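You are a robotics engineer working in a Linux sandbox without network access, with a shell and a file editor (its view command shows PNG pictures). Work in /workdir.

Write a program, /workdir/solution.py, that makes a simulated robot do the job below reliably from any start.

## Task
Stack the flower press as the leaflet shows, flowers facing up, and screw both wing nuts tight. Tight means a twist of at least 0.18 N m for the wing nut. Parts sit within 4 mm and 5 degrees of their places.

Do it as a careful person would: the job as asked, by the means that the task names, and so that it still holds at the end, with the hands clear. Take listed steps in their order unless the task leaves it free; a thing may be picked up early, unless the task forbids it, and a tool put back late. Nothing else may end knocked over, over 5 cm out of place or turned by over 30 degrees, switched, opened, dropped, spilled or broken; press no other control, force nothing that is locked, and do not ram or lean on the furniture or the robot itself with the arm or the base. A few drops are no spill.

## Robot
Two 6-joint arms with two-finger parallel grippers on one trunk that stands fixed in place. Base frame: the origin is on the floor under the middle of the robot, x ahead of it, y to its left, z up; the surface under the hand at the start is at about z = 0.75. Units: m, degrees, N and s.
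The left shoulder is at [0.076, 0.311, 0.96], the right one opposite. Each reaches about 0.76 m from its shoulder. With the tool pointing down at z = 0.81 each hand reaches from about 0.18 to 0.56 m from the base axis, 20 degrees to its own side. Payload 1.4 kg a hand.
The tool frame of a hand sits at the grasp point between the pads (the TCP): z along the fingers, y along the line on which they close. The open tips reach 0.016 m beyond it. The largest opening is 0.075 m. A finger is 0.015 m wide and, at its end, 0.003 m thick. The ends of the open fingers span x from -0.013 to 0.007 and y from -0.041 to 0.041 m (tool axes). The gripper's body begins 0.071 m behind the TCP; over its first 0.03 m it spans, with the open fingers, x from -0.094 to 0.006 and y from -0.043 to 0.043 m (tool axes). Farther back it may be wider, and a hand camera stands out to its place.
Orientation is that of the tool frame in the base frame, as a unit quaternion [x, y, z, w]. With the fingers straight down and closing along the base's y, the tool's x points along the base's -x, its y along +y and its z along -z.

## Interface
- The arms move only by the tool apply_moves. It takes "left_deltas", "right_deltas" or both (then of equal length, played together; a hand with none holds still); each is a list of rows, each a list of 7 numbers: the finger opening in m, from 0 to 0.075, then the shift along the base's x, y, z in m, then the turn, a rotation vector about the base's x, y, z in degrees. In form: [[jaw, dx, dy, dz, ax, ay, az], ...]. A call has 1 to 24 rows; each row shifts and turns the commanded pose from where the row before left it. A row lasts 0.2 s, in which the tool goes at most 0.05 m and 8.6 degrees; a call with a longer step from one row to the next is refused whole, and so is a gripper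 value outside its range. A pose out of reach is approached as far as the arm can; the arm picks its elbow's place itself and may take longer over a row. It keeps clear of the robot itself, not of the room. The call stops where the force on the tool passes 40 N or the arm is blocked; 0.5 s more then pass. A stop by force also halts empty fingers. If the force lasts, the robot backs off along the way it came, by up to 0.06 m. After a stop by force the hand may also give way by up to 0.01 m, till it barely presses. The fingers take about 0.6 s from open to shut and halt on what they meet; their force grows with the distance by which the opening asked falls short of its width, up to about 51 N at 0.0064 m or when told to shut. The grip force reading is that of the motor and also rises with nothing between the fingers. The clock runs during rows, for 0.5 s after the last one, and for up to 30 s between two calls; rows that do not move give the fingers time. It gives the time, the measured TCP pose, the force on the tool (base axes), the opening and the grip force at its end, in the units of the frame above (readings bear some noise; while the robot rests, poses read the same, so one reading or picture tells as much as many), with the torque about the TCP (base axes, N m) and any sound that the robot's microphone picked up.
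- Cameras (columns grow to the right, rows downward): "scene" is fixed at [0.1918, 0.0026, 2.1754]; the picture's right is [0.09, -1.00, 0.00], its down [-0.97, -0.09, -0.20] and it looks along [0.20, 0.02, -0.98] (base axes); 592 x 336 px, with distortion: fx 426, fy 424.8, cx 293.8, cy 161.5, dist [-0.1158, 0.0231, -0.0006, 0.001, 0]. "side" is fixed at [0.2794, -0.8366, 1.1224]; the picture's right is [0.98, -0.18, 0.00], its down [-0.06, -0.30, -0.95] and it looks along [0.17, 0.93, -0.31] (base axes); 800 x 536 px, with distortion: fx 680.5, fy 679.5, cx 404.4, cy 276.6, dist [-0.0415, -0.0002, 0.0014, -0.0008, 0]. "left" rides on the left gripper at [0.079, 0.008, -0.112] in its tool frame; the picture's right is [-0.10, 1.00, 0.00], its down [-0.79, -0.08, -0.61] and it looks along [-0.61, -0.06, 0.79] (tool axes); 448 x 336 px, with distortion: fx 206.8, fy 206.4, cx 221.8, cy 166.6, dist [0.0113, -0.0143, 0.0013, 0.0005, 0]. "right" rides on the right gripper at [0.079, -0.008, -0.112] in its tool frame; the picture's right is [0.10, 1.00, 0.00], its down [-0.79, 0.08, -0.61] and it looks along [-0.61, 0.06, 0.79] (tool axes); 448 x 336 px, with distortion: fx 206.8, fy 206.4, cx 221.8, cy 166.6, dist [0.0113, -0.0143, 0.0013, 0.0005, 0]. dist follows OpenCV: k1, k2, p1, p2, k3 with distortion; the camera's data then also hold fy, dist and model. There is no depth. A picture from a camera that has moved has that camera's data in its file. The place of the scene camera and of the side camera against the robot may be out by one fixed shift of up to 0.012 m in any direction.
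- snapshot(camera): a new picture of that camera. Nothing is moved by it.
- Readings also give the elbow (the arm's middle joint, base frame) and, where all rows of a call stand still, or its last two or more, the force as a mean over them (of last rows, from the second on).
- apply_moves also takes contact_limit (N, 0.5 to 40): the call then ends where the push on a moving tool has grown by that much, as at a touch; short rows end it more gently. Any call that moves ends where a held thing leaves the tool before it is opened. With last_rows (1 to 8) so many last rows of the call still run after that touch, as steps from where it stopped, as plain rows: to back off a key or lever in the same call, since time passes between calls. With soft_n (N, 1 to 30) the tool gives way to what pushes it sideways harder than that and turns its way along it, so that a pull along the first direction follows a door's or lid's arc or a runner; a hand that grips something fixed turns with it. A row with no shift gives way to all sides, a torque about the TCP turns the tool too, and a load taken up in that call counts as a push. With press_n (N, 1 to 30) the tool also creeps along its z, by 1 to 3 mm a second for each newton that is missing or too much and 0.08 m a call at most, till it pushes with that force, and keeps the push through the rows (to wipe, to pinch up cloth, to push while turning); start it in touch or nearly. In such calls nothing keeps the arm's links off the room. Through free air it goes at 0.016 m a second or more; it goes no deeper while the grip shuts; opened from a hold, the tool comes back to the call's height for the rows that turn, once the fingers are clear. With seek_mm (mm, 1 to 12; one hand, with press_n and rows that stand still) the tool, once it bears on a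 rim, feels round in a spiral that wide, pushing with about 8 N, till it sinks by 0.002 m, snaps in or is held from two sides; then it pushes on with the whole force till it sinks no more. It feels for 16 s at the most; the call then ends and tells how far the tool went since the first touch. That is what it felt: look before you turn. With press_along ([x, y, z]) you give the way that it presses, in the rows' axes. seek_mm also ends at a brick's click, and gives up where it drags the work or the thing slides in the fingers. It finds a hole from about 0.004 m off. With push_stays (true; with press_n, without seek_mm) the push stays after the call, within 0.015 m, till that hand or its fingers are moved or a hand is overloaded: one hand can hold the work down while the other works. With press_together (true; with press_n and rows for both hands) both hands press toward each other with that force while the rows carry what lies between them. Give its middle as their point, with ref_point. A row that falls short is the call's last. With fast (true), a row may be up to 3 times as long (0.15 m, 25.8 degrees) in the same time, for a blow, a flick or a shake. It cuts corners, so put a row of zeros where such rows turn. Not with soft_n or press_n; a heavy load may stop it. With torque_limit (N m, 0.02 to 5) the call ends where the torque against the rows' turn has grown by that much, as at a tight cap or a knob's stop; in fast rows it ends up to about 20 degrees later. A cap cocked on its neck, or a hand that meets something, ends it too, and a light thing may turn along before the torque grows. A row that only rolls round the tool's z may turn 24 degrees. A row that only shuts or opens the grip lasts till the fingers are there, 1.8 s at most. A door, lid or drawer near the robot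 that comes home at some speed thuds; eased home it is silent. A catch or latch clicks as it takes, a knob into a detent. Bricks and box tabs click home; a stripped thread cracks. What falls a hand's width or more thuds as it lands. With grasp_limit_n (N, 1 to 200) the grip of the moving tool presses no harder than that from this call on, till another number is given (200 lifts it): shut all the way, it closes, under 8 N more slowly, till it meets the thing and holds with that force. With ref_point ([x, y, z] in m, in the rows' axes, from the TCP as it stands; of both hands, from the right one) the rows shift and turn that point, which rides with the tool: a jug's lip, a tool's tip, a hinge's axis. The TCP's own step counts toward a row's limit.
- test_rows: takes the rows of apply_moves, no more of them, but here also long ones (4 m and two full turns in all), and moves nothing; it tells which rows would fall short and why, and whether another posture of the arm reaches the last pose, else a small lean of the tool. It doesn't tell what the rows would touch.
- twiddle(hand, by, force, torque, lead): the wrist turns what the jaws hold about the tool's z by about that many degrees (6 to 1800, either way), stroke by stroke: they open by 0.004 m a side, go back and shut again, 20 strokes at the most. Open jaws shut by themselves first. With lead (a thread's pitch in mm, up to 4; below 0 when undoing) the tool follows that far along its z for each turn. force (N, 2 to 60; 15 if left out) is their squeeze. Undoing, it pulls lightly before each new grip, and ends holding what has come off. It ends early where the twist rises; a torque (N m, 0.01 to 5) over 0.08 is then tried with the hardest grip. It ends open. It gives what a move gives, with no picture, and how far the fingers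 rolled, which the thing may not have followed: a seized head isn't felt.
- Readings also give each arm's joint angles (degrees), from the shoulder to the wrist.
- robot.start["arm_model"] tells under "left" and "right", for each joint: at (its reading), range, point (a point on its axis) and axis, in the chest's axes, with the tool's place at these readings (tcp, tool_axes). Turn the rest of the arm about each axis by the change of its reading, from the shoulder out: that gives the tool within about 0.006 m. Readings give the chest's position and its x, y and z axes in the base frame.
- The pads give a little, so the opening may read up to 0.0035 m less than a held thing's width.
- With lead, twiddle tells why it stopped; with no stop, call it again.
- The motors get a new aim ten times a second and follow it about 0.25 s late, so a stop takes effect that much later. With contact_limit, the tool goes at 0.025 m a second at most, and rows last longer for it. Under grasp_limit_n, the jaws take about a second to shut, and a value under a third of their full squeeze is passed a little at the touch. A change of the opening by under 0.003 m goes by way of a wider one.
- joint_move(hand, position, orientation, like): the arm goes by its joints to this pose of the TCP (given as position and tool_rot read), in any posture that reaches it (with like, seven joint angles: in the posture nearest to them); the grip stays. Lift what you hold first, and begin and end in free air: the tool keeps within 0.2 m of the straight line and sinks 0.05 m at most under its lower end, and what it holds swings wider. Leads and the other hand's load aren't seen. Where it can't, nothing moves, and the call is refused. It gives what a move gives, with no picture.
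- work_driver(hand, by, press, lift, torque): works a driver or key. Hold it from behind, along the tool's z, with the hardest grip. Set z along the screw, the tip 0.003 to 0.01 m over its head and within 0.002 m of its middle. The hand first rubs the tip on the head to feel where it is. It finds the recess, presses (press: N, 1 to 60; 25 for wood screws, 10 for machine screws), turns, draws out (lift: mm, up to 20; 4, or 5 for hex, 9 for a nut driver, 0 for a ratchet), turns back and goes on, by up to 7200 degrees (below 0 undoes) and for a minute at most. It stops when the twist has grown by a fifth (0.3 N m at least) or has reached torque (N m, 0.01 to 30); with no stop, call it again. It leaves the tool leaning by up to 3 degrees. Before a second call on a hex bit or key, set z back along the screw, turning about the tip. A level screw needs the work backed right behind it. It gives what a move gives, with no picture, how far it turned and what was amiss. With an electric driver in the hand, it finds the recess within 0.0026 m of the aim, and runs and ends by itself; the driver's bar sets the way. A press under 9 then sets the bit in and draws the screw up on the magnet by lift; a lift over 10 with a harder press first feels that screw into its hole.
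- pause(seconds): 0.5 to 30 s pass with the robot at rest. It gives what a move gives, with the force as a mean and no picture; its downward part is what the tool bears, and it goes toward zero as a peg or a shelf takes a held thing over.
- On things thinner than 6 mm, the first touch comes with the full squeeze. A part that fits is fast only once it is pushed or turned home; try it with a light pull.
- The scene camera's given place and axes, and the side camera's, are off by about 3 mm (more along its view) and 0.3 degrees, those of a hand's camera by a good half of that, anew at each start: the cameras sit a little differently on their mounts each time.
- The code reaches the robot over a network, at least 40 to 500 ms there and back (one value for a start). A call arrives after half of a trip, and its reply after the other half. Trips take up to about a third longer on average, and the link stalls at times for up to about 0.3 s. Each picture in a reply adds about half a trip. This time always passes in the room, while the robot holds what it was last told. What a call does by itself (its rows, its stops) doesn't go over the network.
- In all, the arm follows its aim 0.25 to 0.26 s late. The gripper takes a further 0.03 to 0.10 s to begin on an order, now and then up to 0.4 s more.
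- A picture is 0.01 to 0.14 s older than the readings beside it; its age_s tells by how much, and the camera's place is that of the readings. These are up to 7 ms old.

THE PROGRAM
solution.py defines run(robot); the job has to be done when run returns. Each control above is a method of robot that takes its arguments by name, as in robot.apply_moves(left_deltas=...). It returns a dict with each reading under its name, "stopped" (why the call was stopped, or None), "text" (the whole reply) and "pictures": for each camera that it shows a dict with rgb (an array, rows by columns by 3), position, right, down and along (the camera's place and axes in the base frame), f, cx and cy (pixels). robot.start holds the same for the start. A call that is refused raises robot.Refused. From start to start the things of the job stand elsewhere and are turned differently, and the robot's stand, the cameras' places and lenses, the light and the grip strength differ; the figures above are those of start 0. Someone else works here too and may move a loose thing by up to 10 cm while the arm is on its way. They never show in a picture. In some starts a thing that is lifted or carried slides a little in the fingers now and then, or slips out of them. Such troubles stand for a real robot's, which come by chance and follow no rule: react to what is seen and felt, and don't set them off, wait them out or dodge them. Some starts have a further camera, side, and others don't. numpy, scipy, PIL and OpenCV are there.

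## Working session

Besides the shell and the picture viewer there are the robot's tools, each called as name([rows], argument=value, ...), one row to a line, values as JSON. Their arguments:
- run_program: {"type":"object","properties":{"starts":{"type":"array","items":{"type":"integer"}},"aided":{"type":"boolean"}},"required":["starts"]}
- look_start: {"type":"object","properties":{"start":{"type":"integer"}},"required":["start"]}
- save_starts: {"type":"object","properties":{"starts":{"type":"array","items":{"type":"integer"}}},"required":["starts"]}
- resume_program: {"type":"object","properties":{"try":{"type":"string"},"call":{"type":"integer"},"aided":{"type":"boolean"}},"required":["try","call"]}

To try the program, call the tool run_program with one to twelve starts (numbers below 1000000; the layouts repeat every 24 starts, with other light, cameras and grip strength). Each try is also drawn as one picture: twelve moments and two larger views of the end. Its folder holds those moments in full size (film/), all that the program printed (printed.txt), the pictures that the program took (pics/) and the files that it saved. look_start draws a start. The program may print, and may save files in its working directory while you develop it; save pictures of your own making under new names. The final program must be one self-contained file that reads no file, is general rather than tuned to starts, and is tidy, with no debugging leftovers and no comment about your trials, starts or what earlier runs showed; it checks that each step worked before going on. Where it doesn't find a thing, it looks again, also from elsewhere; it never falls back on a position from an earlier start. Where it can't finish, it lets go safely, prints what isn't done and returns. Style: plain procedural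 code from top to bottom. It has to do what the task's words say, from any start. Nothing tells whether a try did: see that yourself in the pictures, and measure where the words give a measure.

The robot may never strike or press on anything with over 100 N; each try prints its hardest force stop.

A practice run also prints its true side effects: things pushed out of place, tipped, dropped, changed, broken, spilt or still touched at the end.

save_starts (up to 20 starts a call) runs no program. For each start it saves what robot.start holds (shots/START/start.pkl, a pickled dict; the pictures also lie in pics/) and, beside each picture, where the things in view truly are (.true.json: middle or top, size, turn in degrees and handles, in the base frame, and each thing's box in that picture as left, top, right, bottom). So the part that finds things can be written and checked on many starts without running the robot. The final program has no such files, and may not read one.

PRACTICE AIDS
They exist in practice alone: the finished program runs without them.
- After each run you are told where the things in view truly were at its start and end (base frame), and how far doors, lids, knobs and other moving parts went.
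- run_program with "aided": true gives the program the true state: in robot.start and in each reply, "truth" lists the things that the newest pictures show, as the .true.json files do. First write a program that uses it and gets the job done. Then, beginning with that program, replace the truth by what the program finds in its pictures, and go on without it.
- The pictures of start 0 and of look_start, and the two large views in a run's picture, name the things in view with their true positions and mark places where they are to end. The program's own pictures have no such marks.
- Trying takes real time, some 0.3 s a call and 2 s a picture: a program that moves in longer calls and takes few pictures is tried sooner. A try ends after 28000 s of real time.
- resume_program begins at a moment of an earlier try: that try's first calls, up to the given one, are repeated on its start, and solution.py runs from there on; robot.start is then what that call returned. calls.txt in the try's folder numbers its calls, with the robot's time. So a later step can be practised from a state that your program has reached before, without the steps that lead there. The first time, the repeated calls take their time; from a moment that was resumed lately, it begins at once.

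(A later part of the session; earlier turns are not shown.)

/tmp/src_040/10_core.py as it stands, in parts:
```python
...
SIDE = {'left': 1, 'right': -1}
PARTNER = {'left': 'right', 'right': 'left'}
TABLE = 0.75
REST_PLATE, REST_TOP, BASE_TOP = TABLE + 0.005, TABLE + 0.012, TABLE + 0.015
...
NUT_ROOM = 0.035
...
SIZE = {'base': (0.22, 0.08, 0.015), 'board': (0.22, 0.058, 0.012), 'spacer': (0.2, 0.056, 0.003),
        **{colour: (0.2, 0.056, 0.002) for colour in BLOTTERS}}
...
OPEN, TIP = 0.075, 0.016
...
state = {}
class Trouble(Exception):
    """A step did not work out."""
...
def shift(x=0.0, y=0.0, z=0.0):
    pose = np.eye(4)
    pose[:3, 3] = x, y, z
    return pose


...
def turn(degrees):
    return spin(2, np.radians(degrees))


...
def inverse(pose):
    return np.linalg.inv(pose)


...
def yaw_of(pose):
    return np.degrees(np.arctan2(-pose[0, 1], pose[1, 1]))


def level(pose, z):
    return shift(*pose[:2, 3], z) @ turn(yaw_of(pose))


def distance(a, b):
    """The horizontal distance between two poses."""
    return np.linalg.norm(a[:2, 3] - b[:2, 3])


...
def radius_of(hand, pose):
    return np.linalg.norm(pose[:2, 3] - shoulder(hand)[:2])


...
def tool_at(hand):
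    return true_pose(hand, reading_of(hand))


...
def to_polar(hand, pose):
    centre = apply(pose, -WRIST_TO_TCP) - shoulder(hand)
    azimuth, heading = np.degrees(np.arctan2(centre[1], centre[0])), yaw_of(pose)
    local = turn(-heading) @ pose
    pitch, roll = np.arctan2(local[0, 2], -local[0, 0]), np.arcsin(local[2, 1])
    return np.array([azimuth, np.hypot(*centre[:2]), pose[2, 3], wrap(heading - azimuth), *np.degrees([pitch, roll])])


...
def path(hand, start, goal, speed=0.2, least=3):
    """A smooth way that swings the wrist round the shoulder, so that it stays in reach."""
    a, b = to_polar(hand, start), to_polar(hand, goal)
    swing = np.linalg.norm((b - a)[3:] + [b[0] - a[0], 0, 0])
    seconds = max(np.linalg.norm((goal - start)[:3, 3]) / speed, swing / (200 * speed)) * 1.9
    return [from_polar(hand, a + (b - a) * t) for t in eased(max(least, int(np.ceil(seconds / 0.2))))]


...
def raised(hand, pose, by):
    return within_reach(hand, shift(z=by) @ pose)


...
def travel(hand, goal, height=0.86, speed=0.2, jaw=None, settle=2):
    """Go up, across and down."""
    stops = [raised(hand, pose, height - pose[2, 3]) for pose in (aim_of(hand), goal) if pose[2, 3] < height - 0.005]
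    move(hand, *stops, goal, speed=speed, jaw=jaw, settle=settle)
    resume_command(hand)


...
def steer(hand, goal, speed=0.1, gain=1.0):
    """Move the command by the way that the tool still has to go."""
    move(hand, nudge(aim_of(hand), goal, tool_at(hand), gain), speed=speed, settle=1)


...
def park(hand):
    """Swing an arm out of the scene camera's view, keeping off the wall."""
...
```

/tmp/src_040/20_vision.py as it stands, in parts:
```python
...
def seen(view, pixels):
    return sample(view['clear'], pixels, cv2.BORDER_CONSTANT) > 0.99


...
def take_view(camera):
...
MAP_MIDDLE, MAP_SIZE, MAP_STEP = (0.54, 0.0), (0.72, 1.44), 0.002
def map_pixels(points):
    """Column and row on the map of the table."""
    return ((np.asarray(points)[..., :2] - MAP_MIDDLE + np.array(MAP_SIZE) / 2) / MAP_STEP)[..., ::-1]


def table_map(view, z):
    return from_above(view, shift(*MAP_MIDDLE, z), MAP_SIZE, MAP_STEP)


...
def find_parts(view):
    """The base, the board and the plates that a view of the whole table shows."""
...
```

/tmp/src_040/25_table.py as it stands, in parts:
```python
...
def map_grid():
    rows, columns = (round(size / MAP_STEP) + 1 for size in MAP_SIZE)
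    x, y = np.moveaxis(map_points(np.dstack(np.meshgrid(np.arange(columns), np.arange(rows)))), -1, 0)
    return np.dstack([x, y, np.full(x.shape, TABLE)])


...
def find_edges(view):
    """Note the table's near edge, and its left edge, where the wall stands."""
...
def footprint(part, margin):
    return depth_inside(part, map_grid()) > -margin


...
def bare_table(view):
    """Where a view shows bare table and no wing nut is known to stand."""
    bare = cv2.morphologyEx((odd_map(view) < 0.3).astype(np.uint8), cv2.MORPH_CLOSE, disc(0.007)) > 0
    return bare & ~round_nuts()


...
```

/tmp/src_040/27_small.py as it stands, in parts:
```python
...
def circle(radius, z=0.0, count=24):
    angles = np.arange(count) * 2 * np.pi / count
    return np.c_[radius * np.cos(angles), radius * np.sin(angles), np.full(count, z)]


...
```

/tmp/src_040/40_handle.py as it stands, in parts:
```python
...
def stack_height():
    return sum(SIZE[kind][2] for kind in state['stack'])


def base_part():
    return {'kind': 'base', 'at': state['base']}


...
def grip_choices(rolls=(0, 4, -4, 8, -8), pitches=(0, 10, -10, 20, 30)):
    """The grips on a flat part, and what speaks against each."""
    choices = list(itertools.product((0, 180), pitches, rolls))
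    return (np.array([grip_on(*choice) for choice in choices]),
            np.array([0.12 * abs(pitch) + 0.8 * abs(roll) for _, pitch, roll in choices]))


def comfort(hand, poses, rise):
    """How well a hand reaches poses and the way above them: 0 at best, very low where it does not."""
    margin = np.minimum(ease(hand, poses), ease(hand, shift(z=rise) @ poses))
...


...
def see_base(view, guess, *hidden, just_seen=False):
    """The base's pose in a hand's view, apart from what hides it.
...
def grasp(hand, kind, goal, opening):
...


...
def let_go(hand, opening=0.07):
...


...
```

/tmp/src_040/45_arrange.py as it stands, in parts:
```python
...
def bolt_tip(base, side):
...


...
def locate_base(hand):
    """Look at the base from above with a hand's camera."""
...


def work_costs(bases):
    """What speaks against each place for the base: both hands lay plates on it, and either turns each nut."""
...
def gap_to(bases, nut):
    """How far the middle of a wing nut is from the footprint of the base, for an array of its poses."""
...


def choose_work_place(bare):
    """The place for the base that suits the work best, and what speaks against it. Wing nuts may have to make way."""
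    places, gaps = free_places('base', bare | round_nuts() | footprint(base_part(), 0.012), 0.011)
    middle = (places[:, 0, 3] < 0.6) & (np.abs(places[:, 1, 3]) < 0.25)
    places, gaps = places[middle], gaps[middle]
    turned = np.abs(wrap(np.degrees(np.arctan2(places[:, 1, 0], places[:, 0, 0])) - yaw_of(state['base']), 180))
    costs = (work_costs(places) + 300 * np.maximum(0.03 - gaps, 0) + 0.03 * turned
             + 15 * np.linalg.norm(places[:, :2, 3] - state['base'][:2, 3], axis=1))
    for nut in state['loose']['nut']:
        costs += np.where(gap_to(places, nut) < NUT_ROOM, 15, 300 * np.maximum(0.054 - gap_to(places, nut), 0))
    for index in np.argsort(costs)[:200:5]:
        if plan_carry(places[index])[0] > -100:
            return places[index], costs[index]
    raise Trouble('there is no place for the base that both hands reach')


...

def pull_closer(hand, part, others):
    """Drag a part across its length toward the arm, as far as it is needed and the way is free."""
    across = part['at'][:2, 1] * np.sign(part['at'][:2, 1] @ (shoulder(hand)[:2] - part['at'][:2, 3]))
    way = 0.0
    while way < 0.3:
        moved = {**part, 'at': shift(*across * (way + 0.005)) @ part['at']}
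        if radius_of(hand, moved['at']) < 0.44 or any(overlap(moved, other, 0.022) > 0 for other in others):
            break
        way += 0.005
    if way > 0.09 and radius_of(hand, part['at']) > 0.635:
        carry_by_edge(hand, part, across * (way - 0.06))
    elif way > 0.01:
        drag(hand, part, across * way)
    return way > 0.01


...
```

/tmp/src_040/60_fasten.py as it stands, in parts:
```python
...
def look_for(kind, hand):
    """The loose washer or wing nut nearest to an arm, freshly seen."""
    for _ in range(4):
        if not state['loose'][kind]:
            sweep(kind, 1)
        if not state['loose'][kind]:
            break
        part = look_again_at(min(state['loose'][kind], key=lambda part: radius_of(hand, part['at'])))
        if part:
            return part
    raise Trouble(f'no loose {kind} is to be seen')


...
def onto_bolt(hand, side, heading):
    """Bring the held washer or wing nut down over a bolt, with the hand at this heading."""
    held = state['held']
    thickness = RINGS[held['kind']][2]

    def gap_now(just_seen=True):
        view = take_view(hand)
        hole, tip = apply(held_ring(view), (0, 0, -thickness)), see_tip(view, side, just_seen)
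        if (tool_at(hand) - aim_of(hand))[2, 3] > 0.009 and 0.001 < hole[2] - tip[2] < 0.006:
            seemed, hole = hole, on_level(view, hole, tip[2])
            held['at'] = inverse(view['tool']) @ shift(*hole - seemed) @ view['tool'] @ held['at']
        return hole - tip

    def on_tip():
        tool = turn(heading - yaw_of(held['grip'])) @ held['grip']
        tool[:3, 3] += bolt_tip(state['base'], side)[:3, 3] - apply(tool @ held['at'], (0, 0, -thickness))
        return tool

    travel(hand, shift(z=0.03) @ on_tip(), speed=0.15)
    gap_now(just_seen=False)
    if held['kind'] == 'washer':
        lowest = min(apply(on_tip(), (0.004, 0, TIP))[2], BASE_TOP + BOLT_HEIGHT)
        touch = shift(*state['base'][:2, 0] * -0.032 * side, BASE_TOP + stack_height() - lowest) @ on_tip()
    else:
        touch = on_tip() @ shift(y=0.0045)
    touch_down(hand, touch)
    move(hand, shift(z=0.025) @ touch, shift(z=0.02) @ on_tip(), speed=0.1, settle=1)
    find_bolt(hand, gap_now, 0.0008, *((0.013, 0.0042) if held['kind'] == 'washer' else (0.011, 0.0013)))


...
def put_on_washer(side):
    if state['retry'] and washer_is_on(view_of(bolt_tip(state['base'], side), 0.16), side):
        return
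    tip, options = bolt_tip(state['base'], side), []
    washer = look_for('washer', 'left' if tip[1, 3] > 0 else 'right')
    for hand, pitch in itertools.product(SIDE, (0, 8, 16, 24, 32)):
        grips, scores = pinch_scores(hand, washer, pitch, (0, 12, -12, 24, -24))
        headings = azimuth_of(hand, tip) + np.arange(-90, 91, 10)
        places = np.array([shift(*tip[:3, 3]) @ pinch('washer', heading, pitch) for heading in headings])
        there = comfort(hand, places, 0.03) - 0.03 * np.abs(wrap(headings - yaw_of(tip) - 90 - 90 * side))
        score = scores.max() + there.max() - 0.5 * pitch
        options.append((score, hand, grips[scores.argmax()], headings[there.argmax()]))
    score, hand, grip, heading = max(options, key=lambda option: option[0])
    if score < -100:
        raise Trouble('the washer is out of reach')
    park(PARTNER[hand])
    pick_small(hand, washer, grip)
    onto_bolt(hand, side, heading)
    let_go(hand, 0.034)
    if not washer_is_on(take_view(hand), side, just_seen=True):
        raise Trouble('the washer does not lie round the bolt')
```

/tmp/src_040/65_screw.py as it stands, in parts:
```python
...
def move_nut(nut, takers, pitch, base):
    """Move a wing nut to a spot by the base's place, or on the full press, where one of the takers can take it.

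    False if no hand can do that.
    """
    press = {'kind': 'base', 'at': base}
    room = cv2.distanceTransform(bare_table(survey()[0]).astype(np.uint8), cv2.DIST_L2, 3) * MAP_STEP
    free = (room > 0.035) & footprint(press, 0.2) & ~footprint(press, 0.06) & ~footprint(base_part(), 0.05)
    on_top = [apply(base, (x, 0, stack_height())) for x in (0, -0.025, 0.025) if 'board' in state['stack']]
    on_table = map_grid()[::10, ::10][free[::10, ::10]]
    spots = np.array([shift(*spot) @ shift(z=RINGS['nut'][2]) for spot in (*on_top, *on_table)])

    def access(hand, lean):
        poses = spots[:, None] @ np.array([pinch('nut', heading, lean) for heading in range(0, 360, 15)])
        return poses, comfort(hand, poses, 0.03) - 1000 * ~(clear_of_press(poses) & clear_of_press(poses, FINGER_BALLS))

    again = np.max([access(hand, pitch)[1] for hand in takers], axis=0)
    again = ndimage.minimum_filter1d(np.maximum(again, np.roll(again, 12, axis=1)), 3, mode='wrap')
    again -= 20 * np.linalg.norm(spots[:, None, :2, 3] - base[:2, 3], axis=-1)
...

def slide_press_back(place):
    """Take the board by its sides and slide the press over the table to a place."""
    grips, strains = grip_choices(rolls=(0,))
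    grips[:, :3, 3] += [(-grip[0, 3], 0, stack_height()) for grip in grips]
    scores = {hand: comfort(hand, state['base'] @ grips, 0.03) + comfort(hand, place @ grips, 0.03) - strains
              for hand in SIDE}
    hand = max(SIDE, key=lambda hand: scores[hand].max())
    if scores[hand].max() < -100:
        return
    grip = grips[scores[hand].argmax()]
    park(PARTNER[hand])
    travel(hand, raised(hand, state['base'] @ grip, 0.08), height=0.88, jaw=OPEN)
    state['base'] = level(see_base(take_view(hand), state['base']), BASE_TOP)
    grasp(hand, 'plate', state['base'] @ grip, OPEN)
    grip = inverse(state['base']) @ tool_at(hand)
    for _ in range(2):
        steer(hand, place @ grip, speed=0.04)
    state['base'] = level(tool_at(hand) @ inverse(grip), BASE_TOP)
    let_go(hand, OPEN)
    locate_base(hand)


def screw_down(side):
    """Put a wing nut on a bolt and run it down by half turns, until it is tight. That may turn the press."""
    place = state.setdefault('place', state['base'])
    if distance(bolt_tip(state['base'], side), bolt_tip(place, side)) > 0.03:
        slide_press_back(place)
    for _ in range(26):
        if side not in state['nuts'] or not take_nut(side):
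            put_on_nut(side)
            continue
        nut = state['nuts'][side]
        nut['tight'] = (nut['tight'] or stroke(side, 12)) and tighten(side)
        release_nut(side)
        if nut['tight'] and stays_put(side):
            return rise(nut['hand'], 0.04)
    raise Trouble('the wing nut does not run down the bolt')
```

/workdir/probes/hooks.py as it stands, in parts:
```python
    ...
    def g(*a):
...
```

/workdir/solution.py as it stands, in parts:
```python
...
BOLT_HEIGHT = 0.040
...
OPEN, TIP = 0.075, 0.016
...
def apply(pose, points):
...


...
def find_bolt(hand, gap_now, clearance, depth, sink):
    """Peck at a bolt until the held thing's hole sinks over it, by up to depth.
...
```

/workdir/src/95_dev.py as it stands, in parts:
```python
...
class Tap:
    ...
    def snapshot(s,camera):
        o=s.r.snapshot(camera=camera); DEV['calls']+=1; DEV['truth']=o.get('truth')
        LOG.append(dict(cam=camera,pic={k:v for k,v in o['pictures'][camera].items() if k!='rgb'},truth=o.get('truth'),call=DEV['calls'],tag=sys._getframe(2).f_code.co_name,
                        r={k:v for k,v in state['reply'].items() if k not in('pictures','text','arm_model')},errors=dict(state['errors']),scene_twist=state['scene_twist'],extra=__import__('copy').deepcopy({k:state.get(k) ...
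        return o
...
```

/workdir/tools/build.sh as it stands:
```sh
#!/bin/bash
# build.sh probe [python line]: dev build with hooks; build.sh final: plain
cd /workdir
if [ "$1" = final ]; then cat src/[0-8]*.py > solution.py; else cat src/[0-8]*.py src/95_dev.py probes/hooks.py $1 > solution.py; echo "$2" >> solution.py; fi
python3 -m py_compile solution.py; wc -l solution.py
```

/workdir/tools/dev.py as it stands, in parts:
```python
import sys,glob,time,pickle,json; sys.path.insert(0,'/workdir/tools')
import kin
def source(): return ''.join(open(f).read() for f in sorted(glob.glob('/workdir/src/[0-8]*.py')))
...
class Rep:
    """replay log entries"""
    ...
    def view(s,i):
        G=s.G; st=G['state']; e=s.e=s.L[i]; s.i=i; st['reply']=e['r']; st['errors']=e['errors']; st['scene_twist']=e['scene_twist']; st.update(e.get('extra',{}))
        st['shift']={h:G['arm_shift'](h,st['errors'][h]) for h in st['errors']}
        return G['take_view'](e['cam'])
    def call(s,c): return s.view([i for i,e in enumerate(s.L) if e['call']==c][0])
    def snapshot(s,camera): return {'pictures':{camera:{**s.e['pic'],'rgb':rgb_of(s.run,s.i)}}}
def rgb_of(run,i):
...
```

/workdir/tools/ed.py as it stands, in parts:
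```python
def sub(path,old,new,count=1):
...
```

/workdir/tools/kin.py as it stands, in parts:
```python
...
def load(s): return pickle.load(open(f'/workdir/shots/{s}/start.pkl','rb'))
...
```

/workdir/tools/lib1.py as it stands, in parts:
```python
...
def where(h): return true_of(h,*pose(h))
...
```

View /workdir/view/a.png

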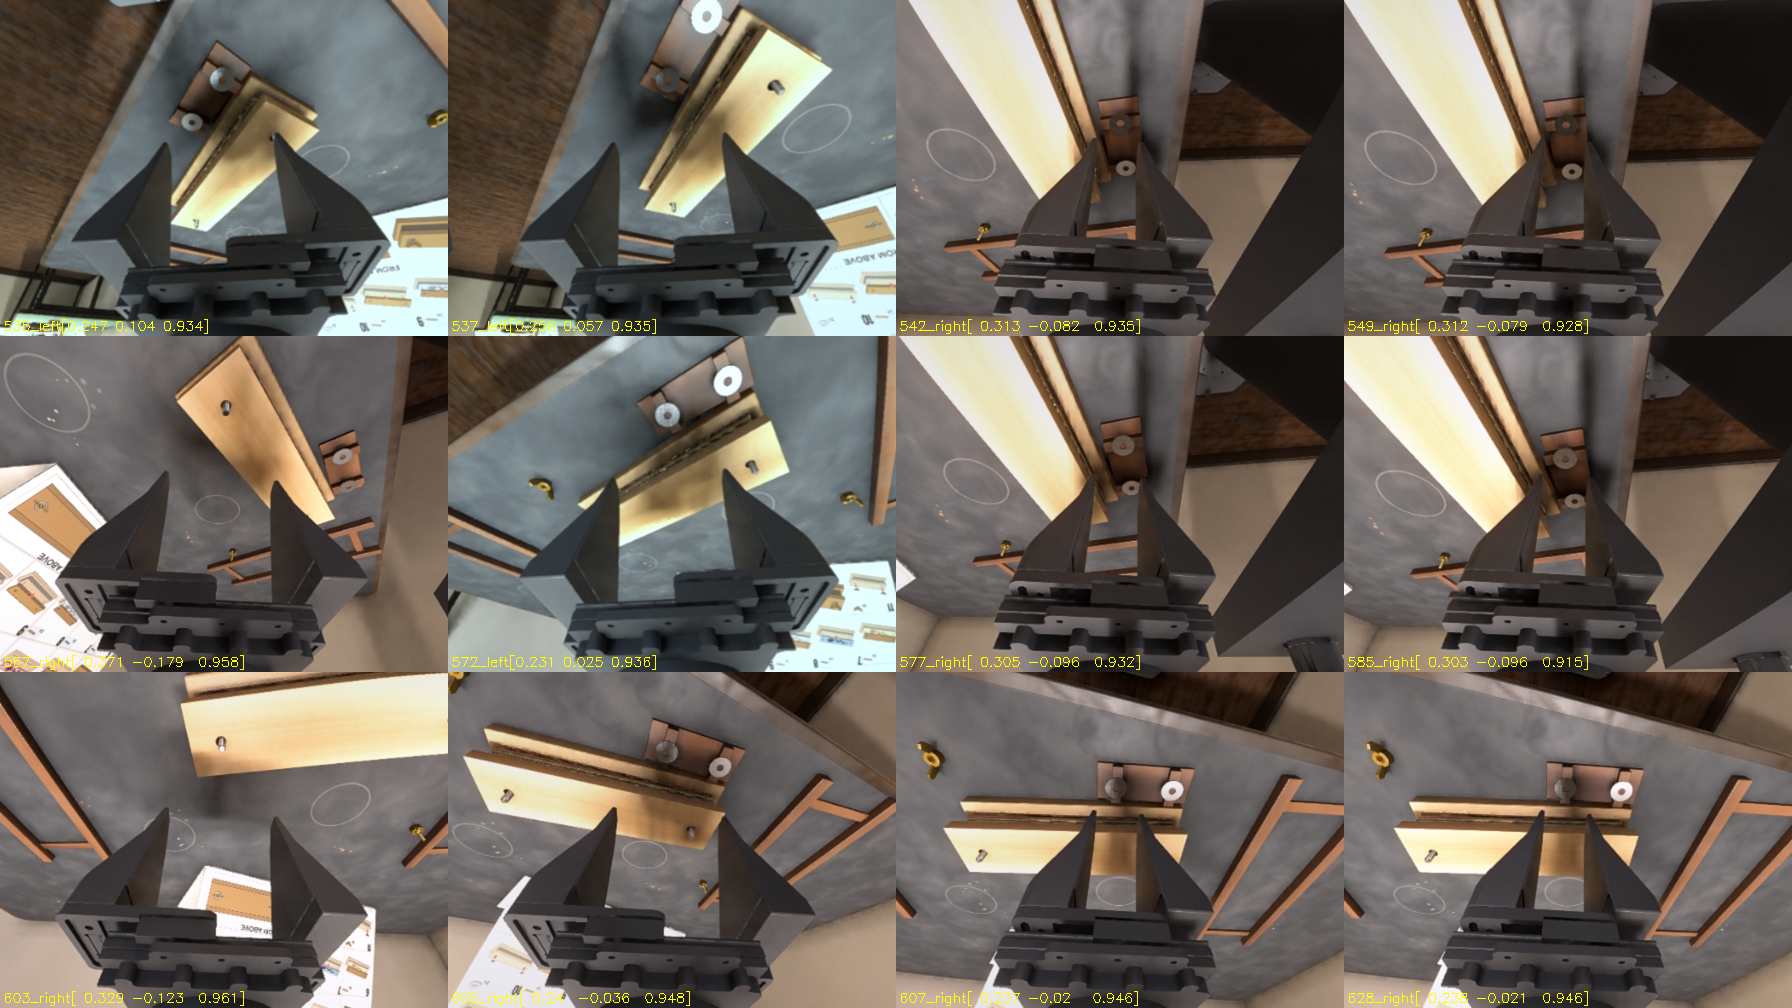

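```bash
cd /workdir; cat > /tmp/t58.py <<'E'
import sys; sys.path.insert(0,'/workdir/tools')
from dev import *
exec(source())
R=Rep(globals(),'039_start51'); i=[i for i,e in enumerate(R.L) if e['tag']=='survey'][3]; R.view(i)
f='runs/040_start58/pics/202_scene'; j=json.load(open(f+'.json')); j['rgb']=cv2.imread(f+'.png')[...,::-1]
R.snapshot=lambda camera:{'pictures':{camera:j}}
state['scene_twist']=np.zeros(6); state['wall']=.5; v=take_view('scene'); find_edges(v); print(state['wall'],state['near_edge'])
P=find_parts(v); print([(p['kind'],p['at'][:2,3].round(3).tolist()) for p in P])
state['base']=level([p for p in P if p['kind']=='base'][0]['at'],BASE_TOP); state['stack']=[]; state['nuts']={}
state['loose']['nut']=[{'kind':'nut','at':shift(.417,.052,.758)@turn(34)},{'kind':'nut','at':shift(.476,.09,.758)@turn(167)}]
survey=lambda:(v,P)
bare=bare_table(v); goal,cost=choose_work_place(bare); print('goal',goal[:2,3],yaw_of(goal),cost,work_costs(state['base'][None]),[gap_to(goal,n) for n in state['loose']['nut']])
room=cv2.distanceTransform(bare.astype(np.uint8),cv2.DIST_L2,3)*MAP_STEP; press={'kind':'base','at':goal}
old=(room>.035)&footprint(press,.2)&~footprint(press,.06)&~footprint(base_part(),.05); print('old spots',old[::10,::10].sum())
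im=table_map(v,TABLE)[0].copy(); im[~bare]*=.6; im[footprint(press,0)]+=(0,60,0); im[(room>.028)&~footprint(press,.045)&~footprint(base_part(),.045)]+=(0,0,120)
def pick_small(hand,part,grip): print('pick',hand,to_polar(hand,part['at']@grip).round(2)); state['held']={'at':inverse(grip)}; state['loose']['nut'][:]=[n for n in state['loose']['nut'] if n is not part]
def put_down(hand,place): print('put',place[:3,3],yaw_of(place),[radius_of(h,place) for h in SIDE]); cv2.circle(im,tuple(map_pixels(place[:3,3]).astype(int)),6,(255,0,0),2)
for n in list(state['loose']['nut']):
    t=time.time()
    try: print(gap_to(goal,n)<NUT_ROOM and move_nut(n,SIDE,0,goal),time.time()-t)
    except ValueError as e: print('ERR',str(e)[:60])
cv2.imwrite('view/a.png',cv2.resize(np.clip(im,0,255)[::-1,::-1,::-1],None,fx=1.6,fy=1.6))
E
python3 /tmp/t58.py
```

```text
0.72 0.30600000000000005
[('base', [0.604, 0.169]), ('blue', [0.38, -0.095]), ('pink', [0.466, -0.091]), ('yellow', [0.639, -0.083]), ('spacer', [0.639, 0.414]), ('spacer', [0.553, 0.408]), ('spacer', [0.467, 0.403]), ('spacer', [0.38, 0.398]), ('board', [0.458, -0.369])]
goal [0.414 0.144] 66.0 30.740740681017932 [2170.78105036] [np.float64(0.00016040753590138707), np.float64(0.038603597099934474)]
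old spots 0
ERR matmul: Input operand 1 has a mismatch in its core dimension
False 9.584426879882812e-05
[ WARN:0@1.342] global loadsave.cpp:1063 imwrite_ Unsupported depth image for selected encoder is fallbacked to CV_8U.
```

View /workdir/view/a.png

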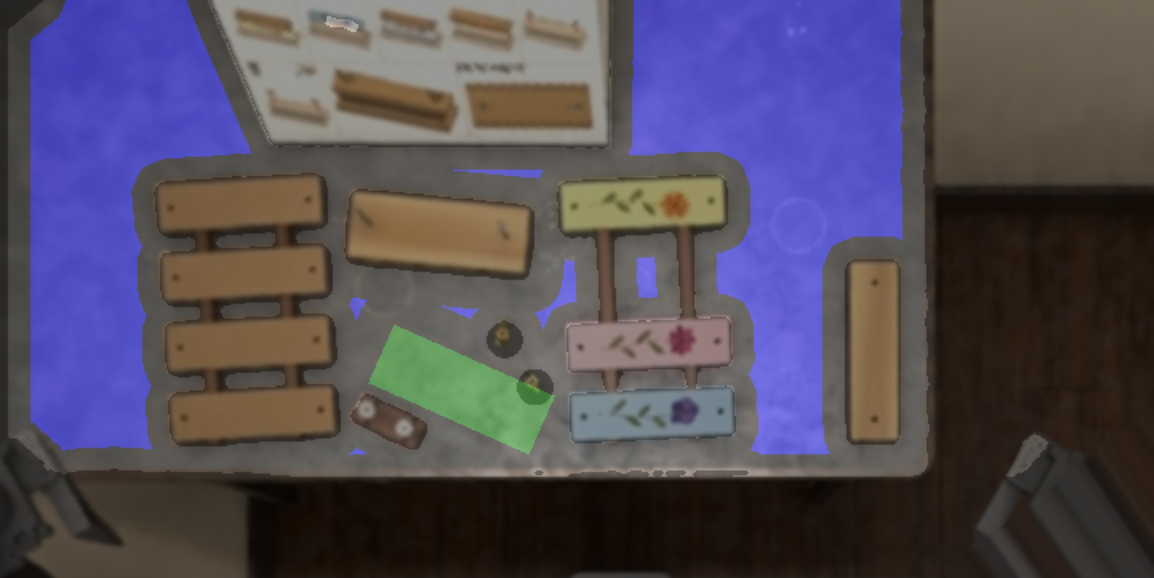

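```bash
cd /workdir; cat > /tmp/e4.py <<'E'
import sys; sys.path.insert(0,'tools')
from ed import *
sub('src/65_screw.py','''    free = (room > 0.035) & footprint(press, 0.2) & ~footprint(press, 0.06) & ~footprint(base_part(), 0.05)
''','''    free = (room > 0.035) & ~footprint(press, 0.06) & ~footprint(base_part(), 0.05)
''')
sub('src/65_screw.py','''    on_table = map_grid()[::10, ::10][free[::10, ::10]]
''','''    on_table = sorted(map_grid()[::10, ::10][free[::10, ::10]], key=lambda spot: distance(shift(*spot), base))[:250]
''')
sub('src/65_screw.py','''Move a wing nut to a spot by the base's place, or on the full press, where one of the takers can take it.''','''Move a wing nut to a spot near the base's place, or on the full press, where one of the takers can take it.''')
sub('src/45_arrange.py','''        costs += np.where(gap_to(places, nut) < NUT_ROOM, 15, 300 * np.maximum(0.054 - gap_to(places, nut), 0))
''','''        gaps = gap_to(places, nut)
        costs += np.where(gaps < NUT_ROOM, 15 + 15 * state['retry'], 300 * np.maximum(0.054 - gaps, 0))
''')
s=open('src/65_screw.py').read(); a=s.index('def slide_press_back'); b=s.index('def screw_down'); open('src/65_screw.py','w').write(s[:a]+s[b:])
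sub('src/65_screw.py','slide_press_back(place)','slide_press(place)')
sub('src/45_arrange.py','def pull_closer(','''def slide_press(place):
    """Take the board by its sides and slide the full press over the table to a place. False if no hand can."""
    grips, strains = grip_choices(rolls=(0,))
    grips[:, :3, 3] += [(-grip[0, 3], 0, stack_height()) for grip in grips]
    scores = {hand: comfort(hand, state['base'] @ grips, 0.03) + comfort(hand, place @ grips, 0.03) - strains
              for hand in SIDE}
    hand = max(SIDE, key=lambda hand: scores[hand].max())
    if scores[hand].max() < -100:
        return False
    grip = grips[scores[hand].argmax()]
    park(PARTNER[hand])
    travel(hand, raised(hand, state['base'] @ grip, 0.08), height=0.88, jaw=OPEN)
    state['base'] = level(see_base(take_view(hand), state['base']), BASE_TOP)
    grasp(hand, 'plate', state['base'] @ grip, OPEN)
    grip = inverse(state['base']) @ tool_at(hand)
    for _ in range(2):
        steer(hand, place @ grip, speed=0.04)
    state['base'] = level(tool_at(hand) @ inverse(grip), BASE_TOP)
    let_go(hand, OPEN)
    locate_base(hand)
    return True


def make_room(part):
    """Slide the press away from a washer or wing nut that lies too close beside it for the fingers. True if it did."""
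    local, half = (inverse(state['base']) @ part['at'])[:2, 3], np.array(SIZE['base'][:2]) / 2
    away = np.clip(local, -half, half) - local
    gap = np.linalg.norm(away)
    if not 0.004 < gap < (0.036 if state['retry'] else 0.029):
        return False
    return slide_press(state['base'] @ shift(*away * (0.043 / gap - 1)))


def pull_closer(''')
sub('src/60_fasten.py','''    """The loose washer or wing nut nearest to an arm, freshly seen."""
    for _ in range(4):''','''    """The loose washer or wing nut nearest to an arm, freshly seen and with room round it."""
    for _ in range(5):''')
sub('src/60_fasten.py','''        if part:
            return part
    raise Trouble(f'no loose''','''        if part and not make_room(part):
            return part
    raise Trouble(f'no loose''')
sub('src/60_fasten.py','''    tip, options = bolt_tip(state['base'], side), []
    washer = look_for('washer', 'left' if tip[1, 3] > 0 else 'right')
''','''    washer = look_for('washer', 'left' if bolt_tip(state['base'], side)[1, 3] > 0 else 'right')
    tip, options = bolt_tip(state['base'], side), []
''')
E
python3 /tmp/e4.py; python3 tools/lint.py; python3 /tmp/t58.py 2>&1 | tail -6; sed -i 's/^for n in list/state["retry"]=0\nfor n in list/' /tmp/t58.py; for r in runs/03[79]_start* runs/040_start*; do grep -h "While" $r/printed.txt; done | sort | uniq -c | sort -rn | cut -c1-130
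```

```text
unused []
long [] lines 2233
goal [0.414 0.144] 66.0 30.740740681017932 [2170.78105036] [np.float64(0.00016040753590138707), np.float64(0.038603597099934474)]
old spots 0
pick left [-29.7    0.45   0.77  63.7    0.     0.  ]
put [0.42  0.54  0.758] -0.0 [np.float64(0.43266615305567874), np.float64(0.9138927727036691)]
True 0.5919630527496338
False 3.2901763916015625e-05
      7 While placing the base: matmul: Input operand 1 has a mismatch in its core dimension 0, with gufunc signature (n?,k),(k,m?
      6 While screwing on a wing nut: the nut does not go on the bolt
      5 While screwing on a wing nut: the bolt is out of reach
      5 While putting on a washer: the washer does not go on the bolt
      5 While putting on a washer: the fingers do not touch at the height they should
      3 While screwing on a wing nut: the fingers do not touch at the height they should
      3 While putting on a washer: the fingers missed the washer
      2 While stacking the board: the fingers missed the plate
      2 While screwing on a wing nut: no loose nut is to be seen
      1 While trying a wing nut again: the fingers missed the nut
      1 While stacking the spacer: the spacer does not go on the far bolt
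      1 While stacking the spacer: the left arm was stopped: stopped in row 6 (left hand): the held thing left the tool; the comma
      1 While stacking the pink: the far end of the pink is not seen
      1 While stacking the board: the base is not where it was seen
      1 While screwing on a wing nut: the fingers missed the nut
      1 While screwing on a wing nut: the base is not where it was seen
      1 While placing the base: it found no way there; nothing moved
```

```bash
cd /workdir; rm -rf /tmp/src_041; cp -r src /tmp/src_041; tools/build.sh final; cp solution.py /tmp/final_041.py; for r in runs/039_start* runs/040_start*; do echo $r $(stat -c %y $r/solution.py | cut -c12-19) $(stat -c %y $r/pics/000_scene.png | cut -c12-19) $(stat -c %y $r/film.png | cut -c12-19) $(ls $r/pics | grep -c png); done; uptime
```

```text
2233 solution.py
runs/039_start48 14:20:10 00:00:00 00:00:00 249
runs/039_start49 14:20:32 00:00:00 00:00:00 272
runs/039_start50 14:20:10 00:00:00 00:00:00 284
runs/039_start51 14:20:09 00:00:00 00:00:00 311
runs/039_start52 14:20:32 00:00:00 00:00:00 268
runs/039_start53 14:20:09 00:00:00 00:00:00 246
runs/040_start54 15:42:43 00:00:00 00:00:00 262
runs/040_start55 15:42:43 00:00:00 00:00:00 258
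runs/040_start56 15:42:42 00:00:00 00:00:00 315
runs/040_start57 15:42:43 00:00:00 00:00:00 218
runs/040_start58 15:43:12 00:00:00 00:00:00 69
runs/040_start59 15:43:10 00:00:00 00:00:00 273
 17:35:27 up  5:36,  0 users,  load average: 0.20, 0.05, 0.02
```

```bash
cd /workdir; for r in runs/032_start* runs/033_start* runs/037_start* runs/038*; do echo $r $(stat -c %y $r/solution.py | cut -c12-19) $(stat -c %z $r/film.png | cut -c12-19) $(wc -l < $r/calls.txt); done; for r in runs/039* runs/040*; do echo $r $(stat -c %z $r/film.png | cut -c12-19) $(wc -l < $r/calls.txt); done
```

```text
runs/032_start30 04:59:41 12:00:18 754
runs/032_start31 05:00:19 12:00:18 1179
runs/032_start32 05:00:15 12:00:18 207
runs/032_start33 05:00:01 12:00:18 1088
runs/032_start34 04:59:57 12:00:18 170
runs/032_start35 05:00:18 12:00:18 1122
runs/032_start36 04:59:56 12:00:18 1553
runs/032_start37 05:00:15 12:00:18 653
runs/032_start38 04:59:42 12:00:21 651
runs/032_start39 04:59:40 12:00:18 1117
runs/032_start40 05:00:00 12:00:18 1243
runs/032_start41 04:59:41 12:00:18 1570
runs/033_start32 07:56:50 12:00:22 176
runs/033_start36 07:56:45 12:00:21 142
runs/033_start37 07:56:48 12:00:21 132
runs/033_start38 07:56:50 12:00:21 145
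runs/037_start42 12:13:14 13:11:07 1450
runs/037_start43 12:13:15 13:18:03 1261
runs/037_start44 12:13:14 13:11:19 1489
runs/037_start45 12:13:13 12:44:01 886
runs/037_start46 12:13:38 13:01:05 1161
runs/037_start47 12:13:39 13:28:29 1615
runs/038_start45 13:39:30 14:17:06 872
runs/039_start48 15:22:00 1136
runs/039_start49 15:28:04 1144
runs/039_start50 15:28:05 1205
runs/039_start51 15:30:20 1167
runs/039_start52 15:32:08 1186
runs/039_start53 15:24:34 1141
runs/040_start54 17:08:25 1112
runs/040_start55 17:00:28 1070
runs/040_start56 17:30:21 1382
runs/040_start57 16:15:22 660
runs/040_start58 15:50:53 187
runs/040_start59 17:09:59 1127
```

```bash
cd /workdir; ls runs/040_start56/pics | grep png | awk -F_ '$1>600 && $1<900' | sort -n | sed 's/.png//; s/_scene/S/; s/_left/l/; s/_right/r/' | tr '\n' ' '
```

```text
602r 611r 621r 623r 625r 627r 629r 631r 634r 636r 638r 640r 642r 644r 646r 648r 650r 652r 654r 656r 658r 660r 662r 665r 686S 689r 694l 699r 707r 715r 725r 727r 729r 731r 734r 739l 741l 743l 745l 752l 769S 772l 774l 776l 786l 795l 803l 805l 807l 810l 816r 818r 826r 834r 843r 845r 847r 849r 857r 871r 883r 897r 
```

```bash
cd /workdir; cat > /tmp/m2.py <<'E'
import sys,cv2,numpy as np,glob,json
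run=sys.argv[1]; cols=int(sys.argv[2]); ims=[]
for n in sys.argv[3:]:
    f=glob.glob(f'/workdir/runs/{run}/pics/{int(n):03d}_*.png')[0]; im=cv2.resize(cv2.imread(f)[105:185,185:265],(280,280),interpolation=cv2.INTER_CUBIC); j=json.load(open(f[:-3]+'json'))
    cv2.putText(im,f.split('/')[-1][:-8]+str((np.array(j['position'])*1000).round(1)),(3,274),0,.42,(0,255,255),1); ims.append(im)
while len(ims)%cols: ims.append(ims[0]*0)
cv2.imwrite('/workdir/view/a.png',np.vstack([np.hstack(ims[i:i+cols]) for i in range(0,len(ims),cols)]))
E
python3 /tmp/m2.py 040_start56 6 611 621 623 625 627 629 631 634 636 640 644 648 652 656 660 665 727 731
```

```text
(no output)
```

View /workdir/view/a.png

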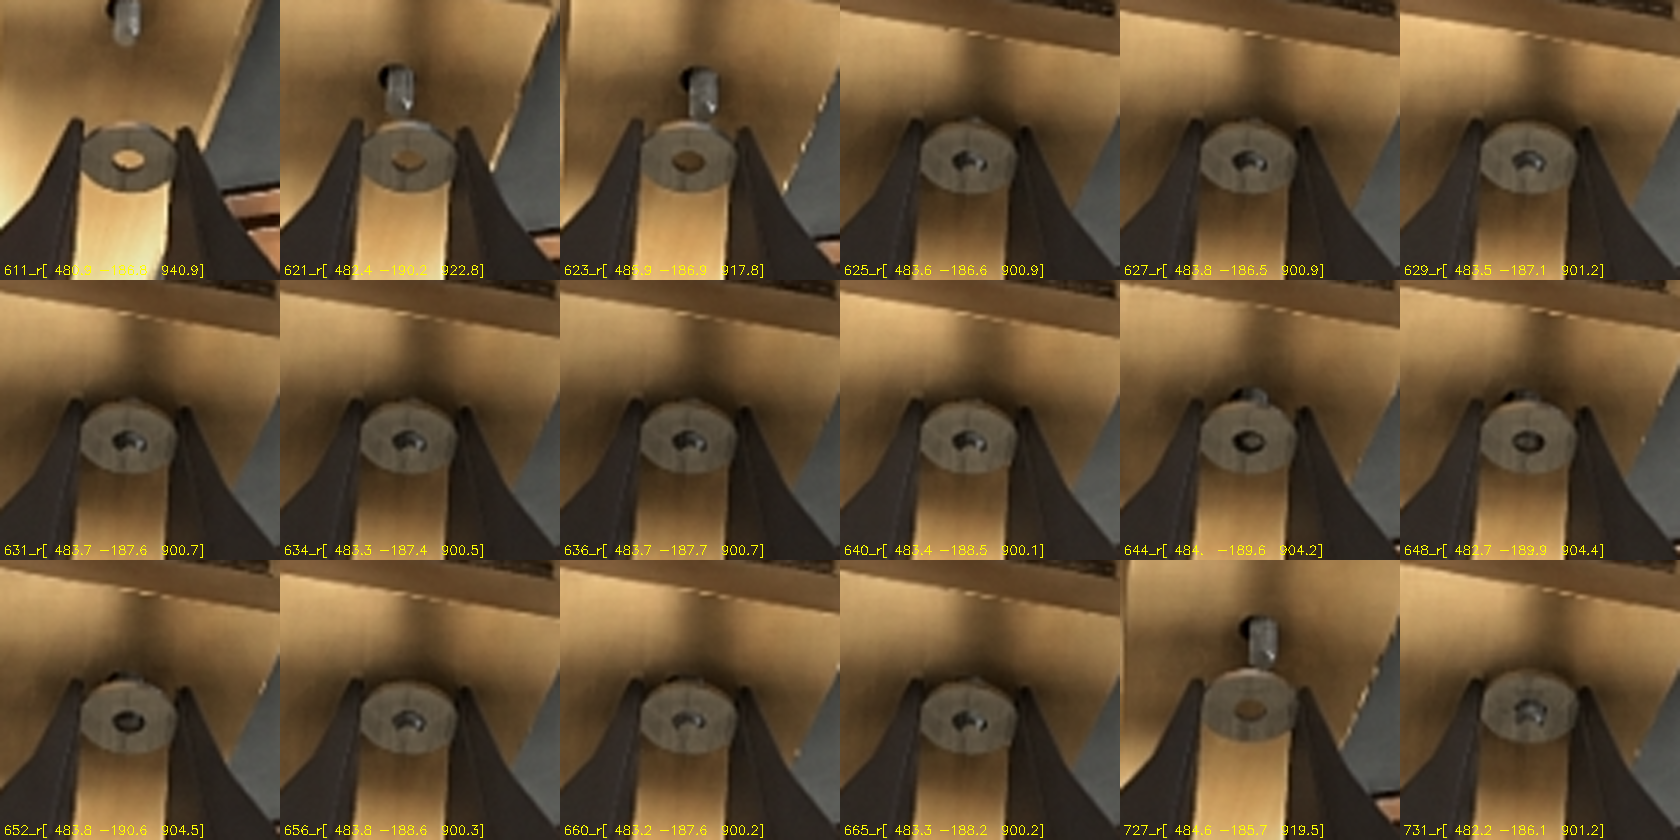

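```bash
cd /workdir; python3 - <<'E'
import sys; sys.path.insert(0,'tools')
from ed import *
sub('src/60_fasten.py','''        lowest = min(apply(on_tip(), (0.004, 0, TIP))[2], BASE_TOP + BOLT_HEIGHT)
        touch = shift(*state['base'][:2, 0] * -0.032 * side, BASE_TOP + stack_height() - lowest) @ on_tip()
    else:
        touch = on_tip() @ shift(y=0.0045)
''','''        way_down = min(apply(on_tip(), (0.004, 0, TIP))[2] - BASE_TOP, BOLT_HEIGHT) - stack_height()
        touch = shift(*state['base'][:2, 0] * -0.032 * side, -way_down) @ on_tip()
        depth, sink = 0.013, np.clip(way_down - 0.002, 0.001, 0.0042)
    else:
        touch, depth, sink = on_tip() @ shift(y=0.0045), 0.011, 0.0013
''')
sub('src/60_fasten.py','''find_bolt(hand, gap_now, 0.0008, *((0.013, 0.0042) if held['kind'] == 'washer' else (0.011, 0.0013)))''','''find_bolt(hand, gap_now, 0.0008, depth, sink)''')
E
python3 tools/lint.py; rm -rf /tmp/src_041; cp -r src /tmp/src_041; tools/build.sh final; cp solution.py /tmp/final_041.py; python3 - <<'E'
import builtins,dis,types
src=open('solution.py').read(); g={}; exec(compile(src,'s','exec'),g)
def walk(c):
    for i in dis.get_instructions(c):
        if i.opname in('LOAD_GLOBAL',) and i.argval not in g and not hasattr(builtins,i.argval): print('undefined',i.argval,c.co_name)
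    for k in c.co_consts:
        if isinstance(k,types.CodeType): walk(k)
walk(compile(src,'s','exec'))
# make_room geometry
np=g['np']; st=g['state']; st.update(base=g['shift'](.382,-.032,.765)@g['turn'](-80),retry=0)
g['slide_press']=lambda p:(print(p[:2,3],g['gap_to'](p,w)),True)[1]
w={'at':g['shift'](.311,-.001,.764)}; print(g['gap_to'](st['base'],w),g['make_room'](w))
E
diff /tmp/final_040.py solution.py | grep -c '^[<>]'
```

```text
unused []
long [] lines 2234
2234 solution.py
[ 0.40018127 -0.02879415] 0.04300000000000002
0.02453825695619192 True
83
```

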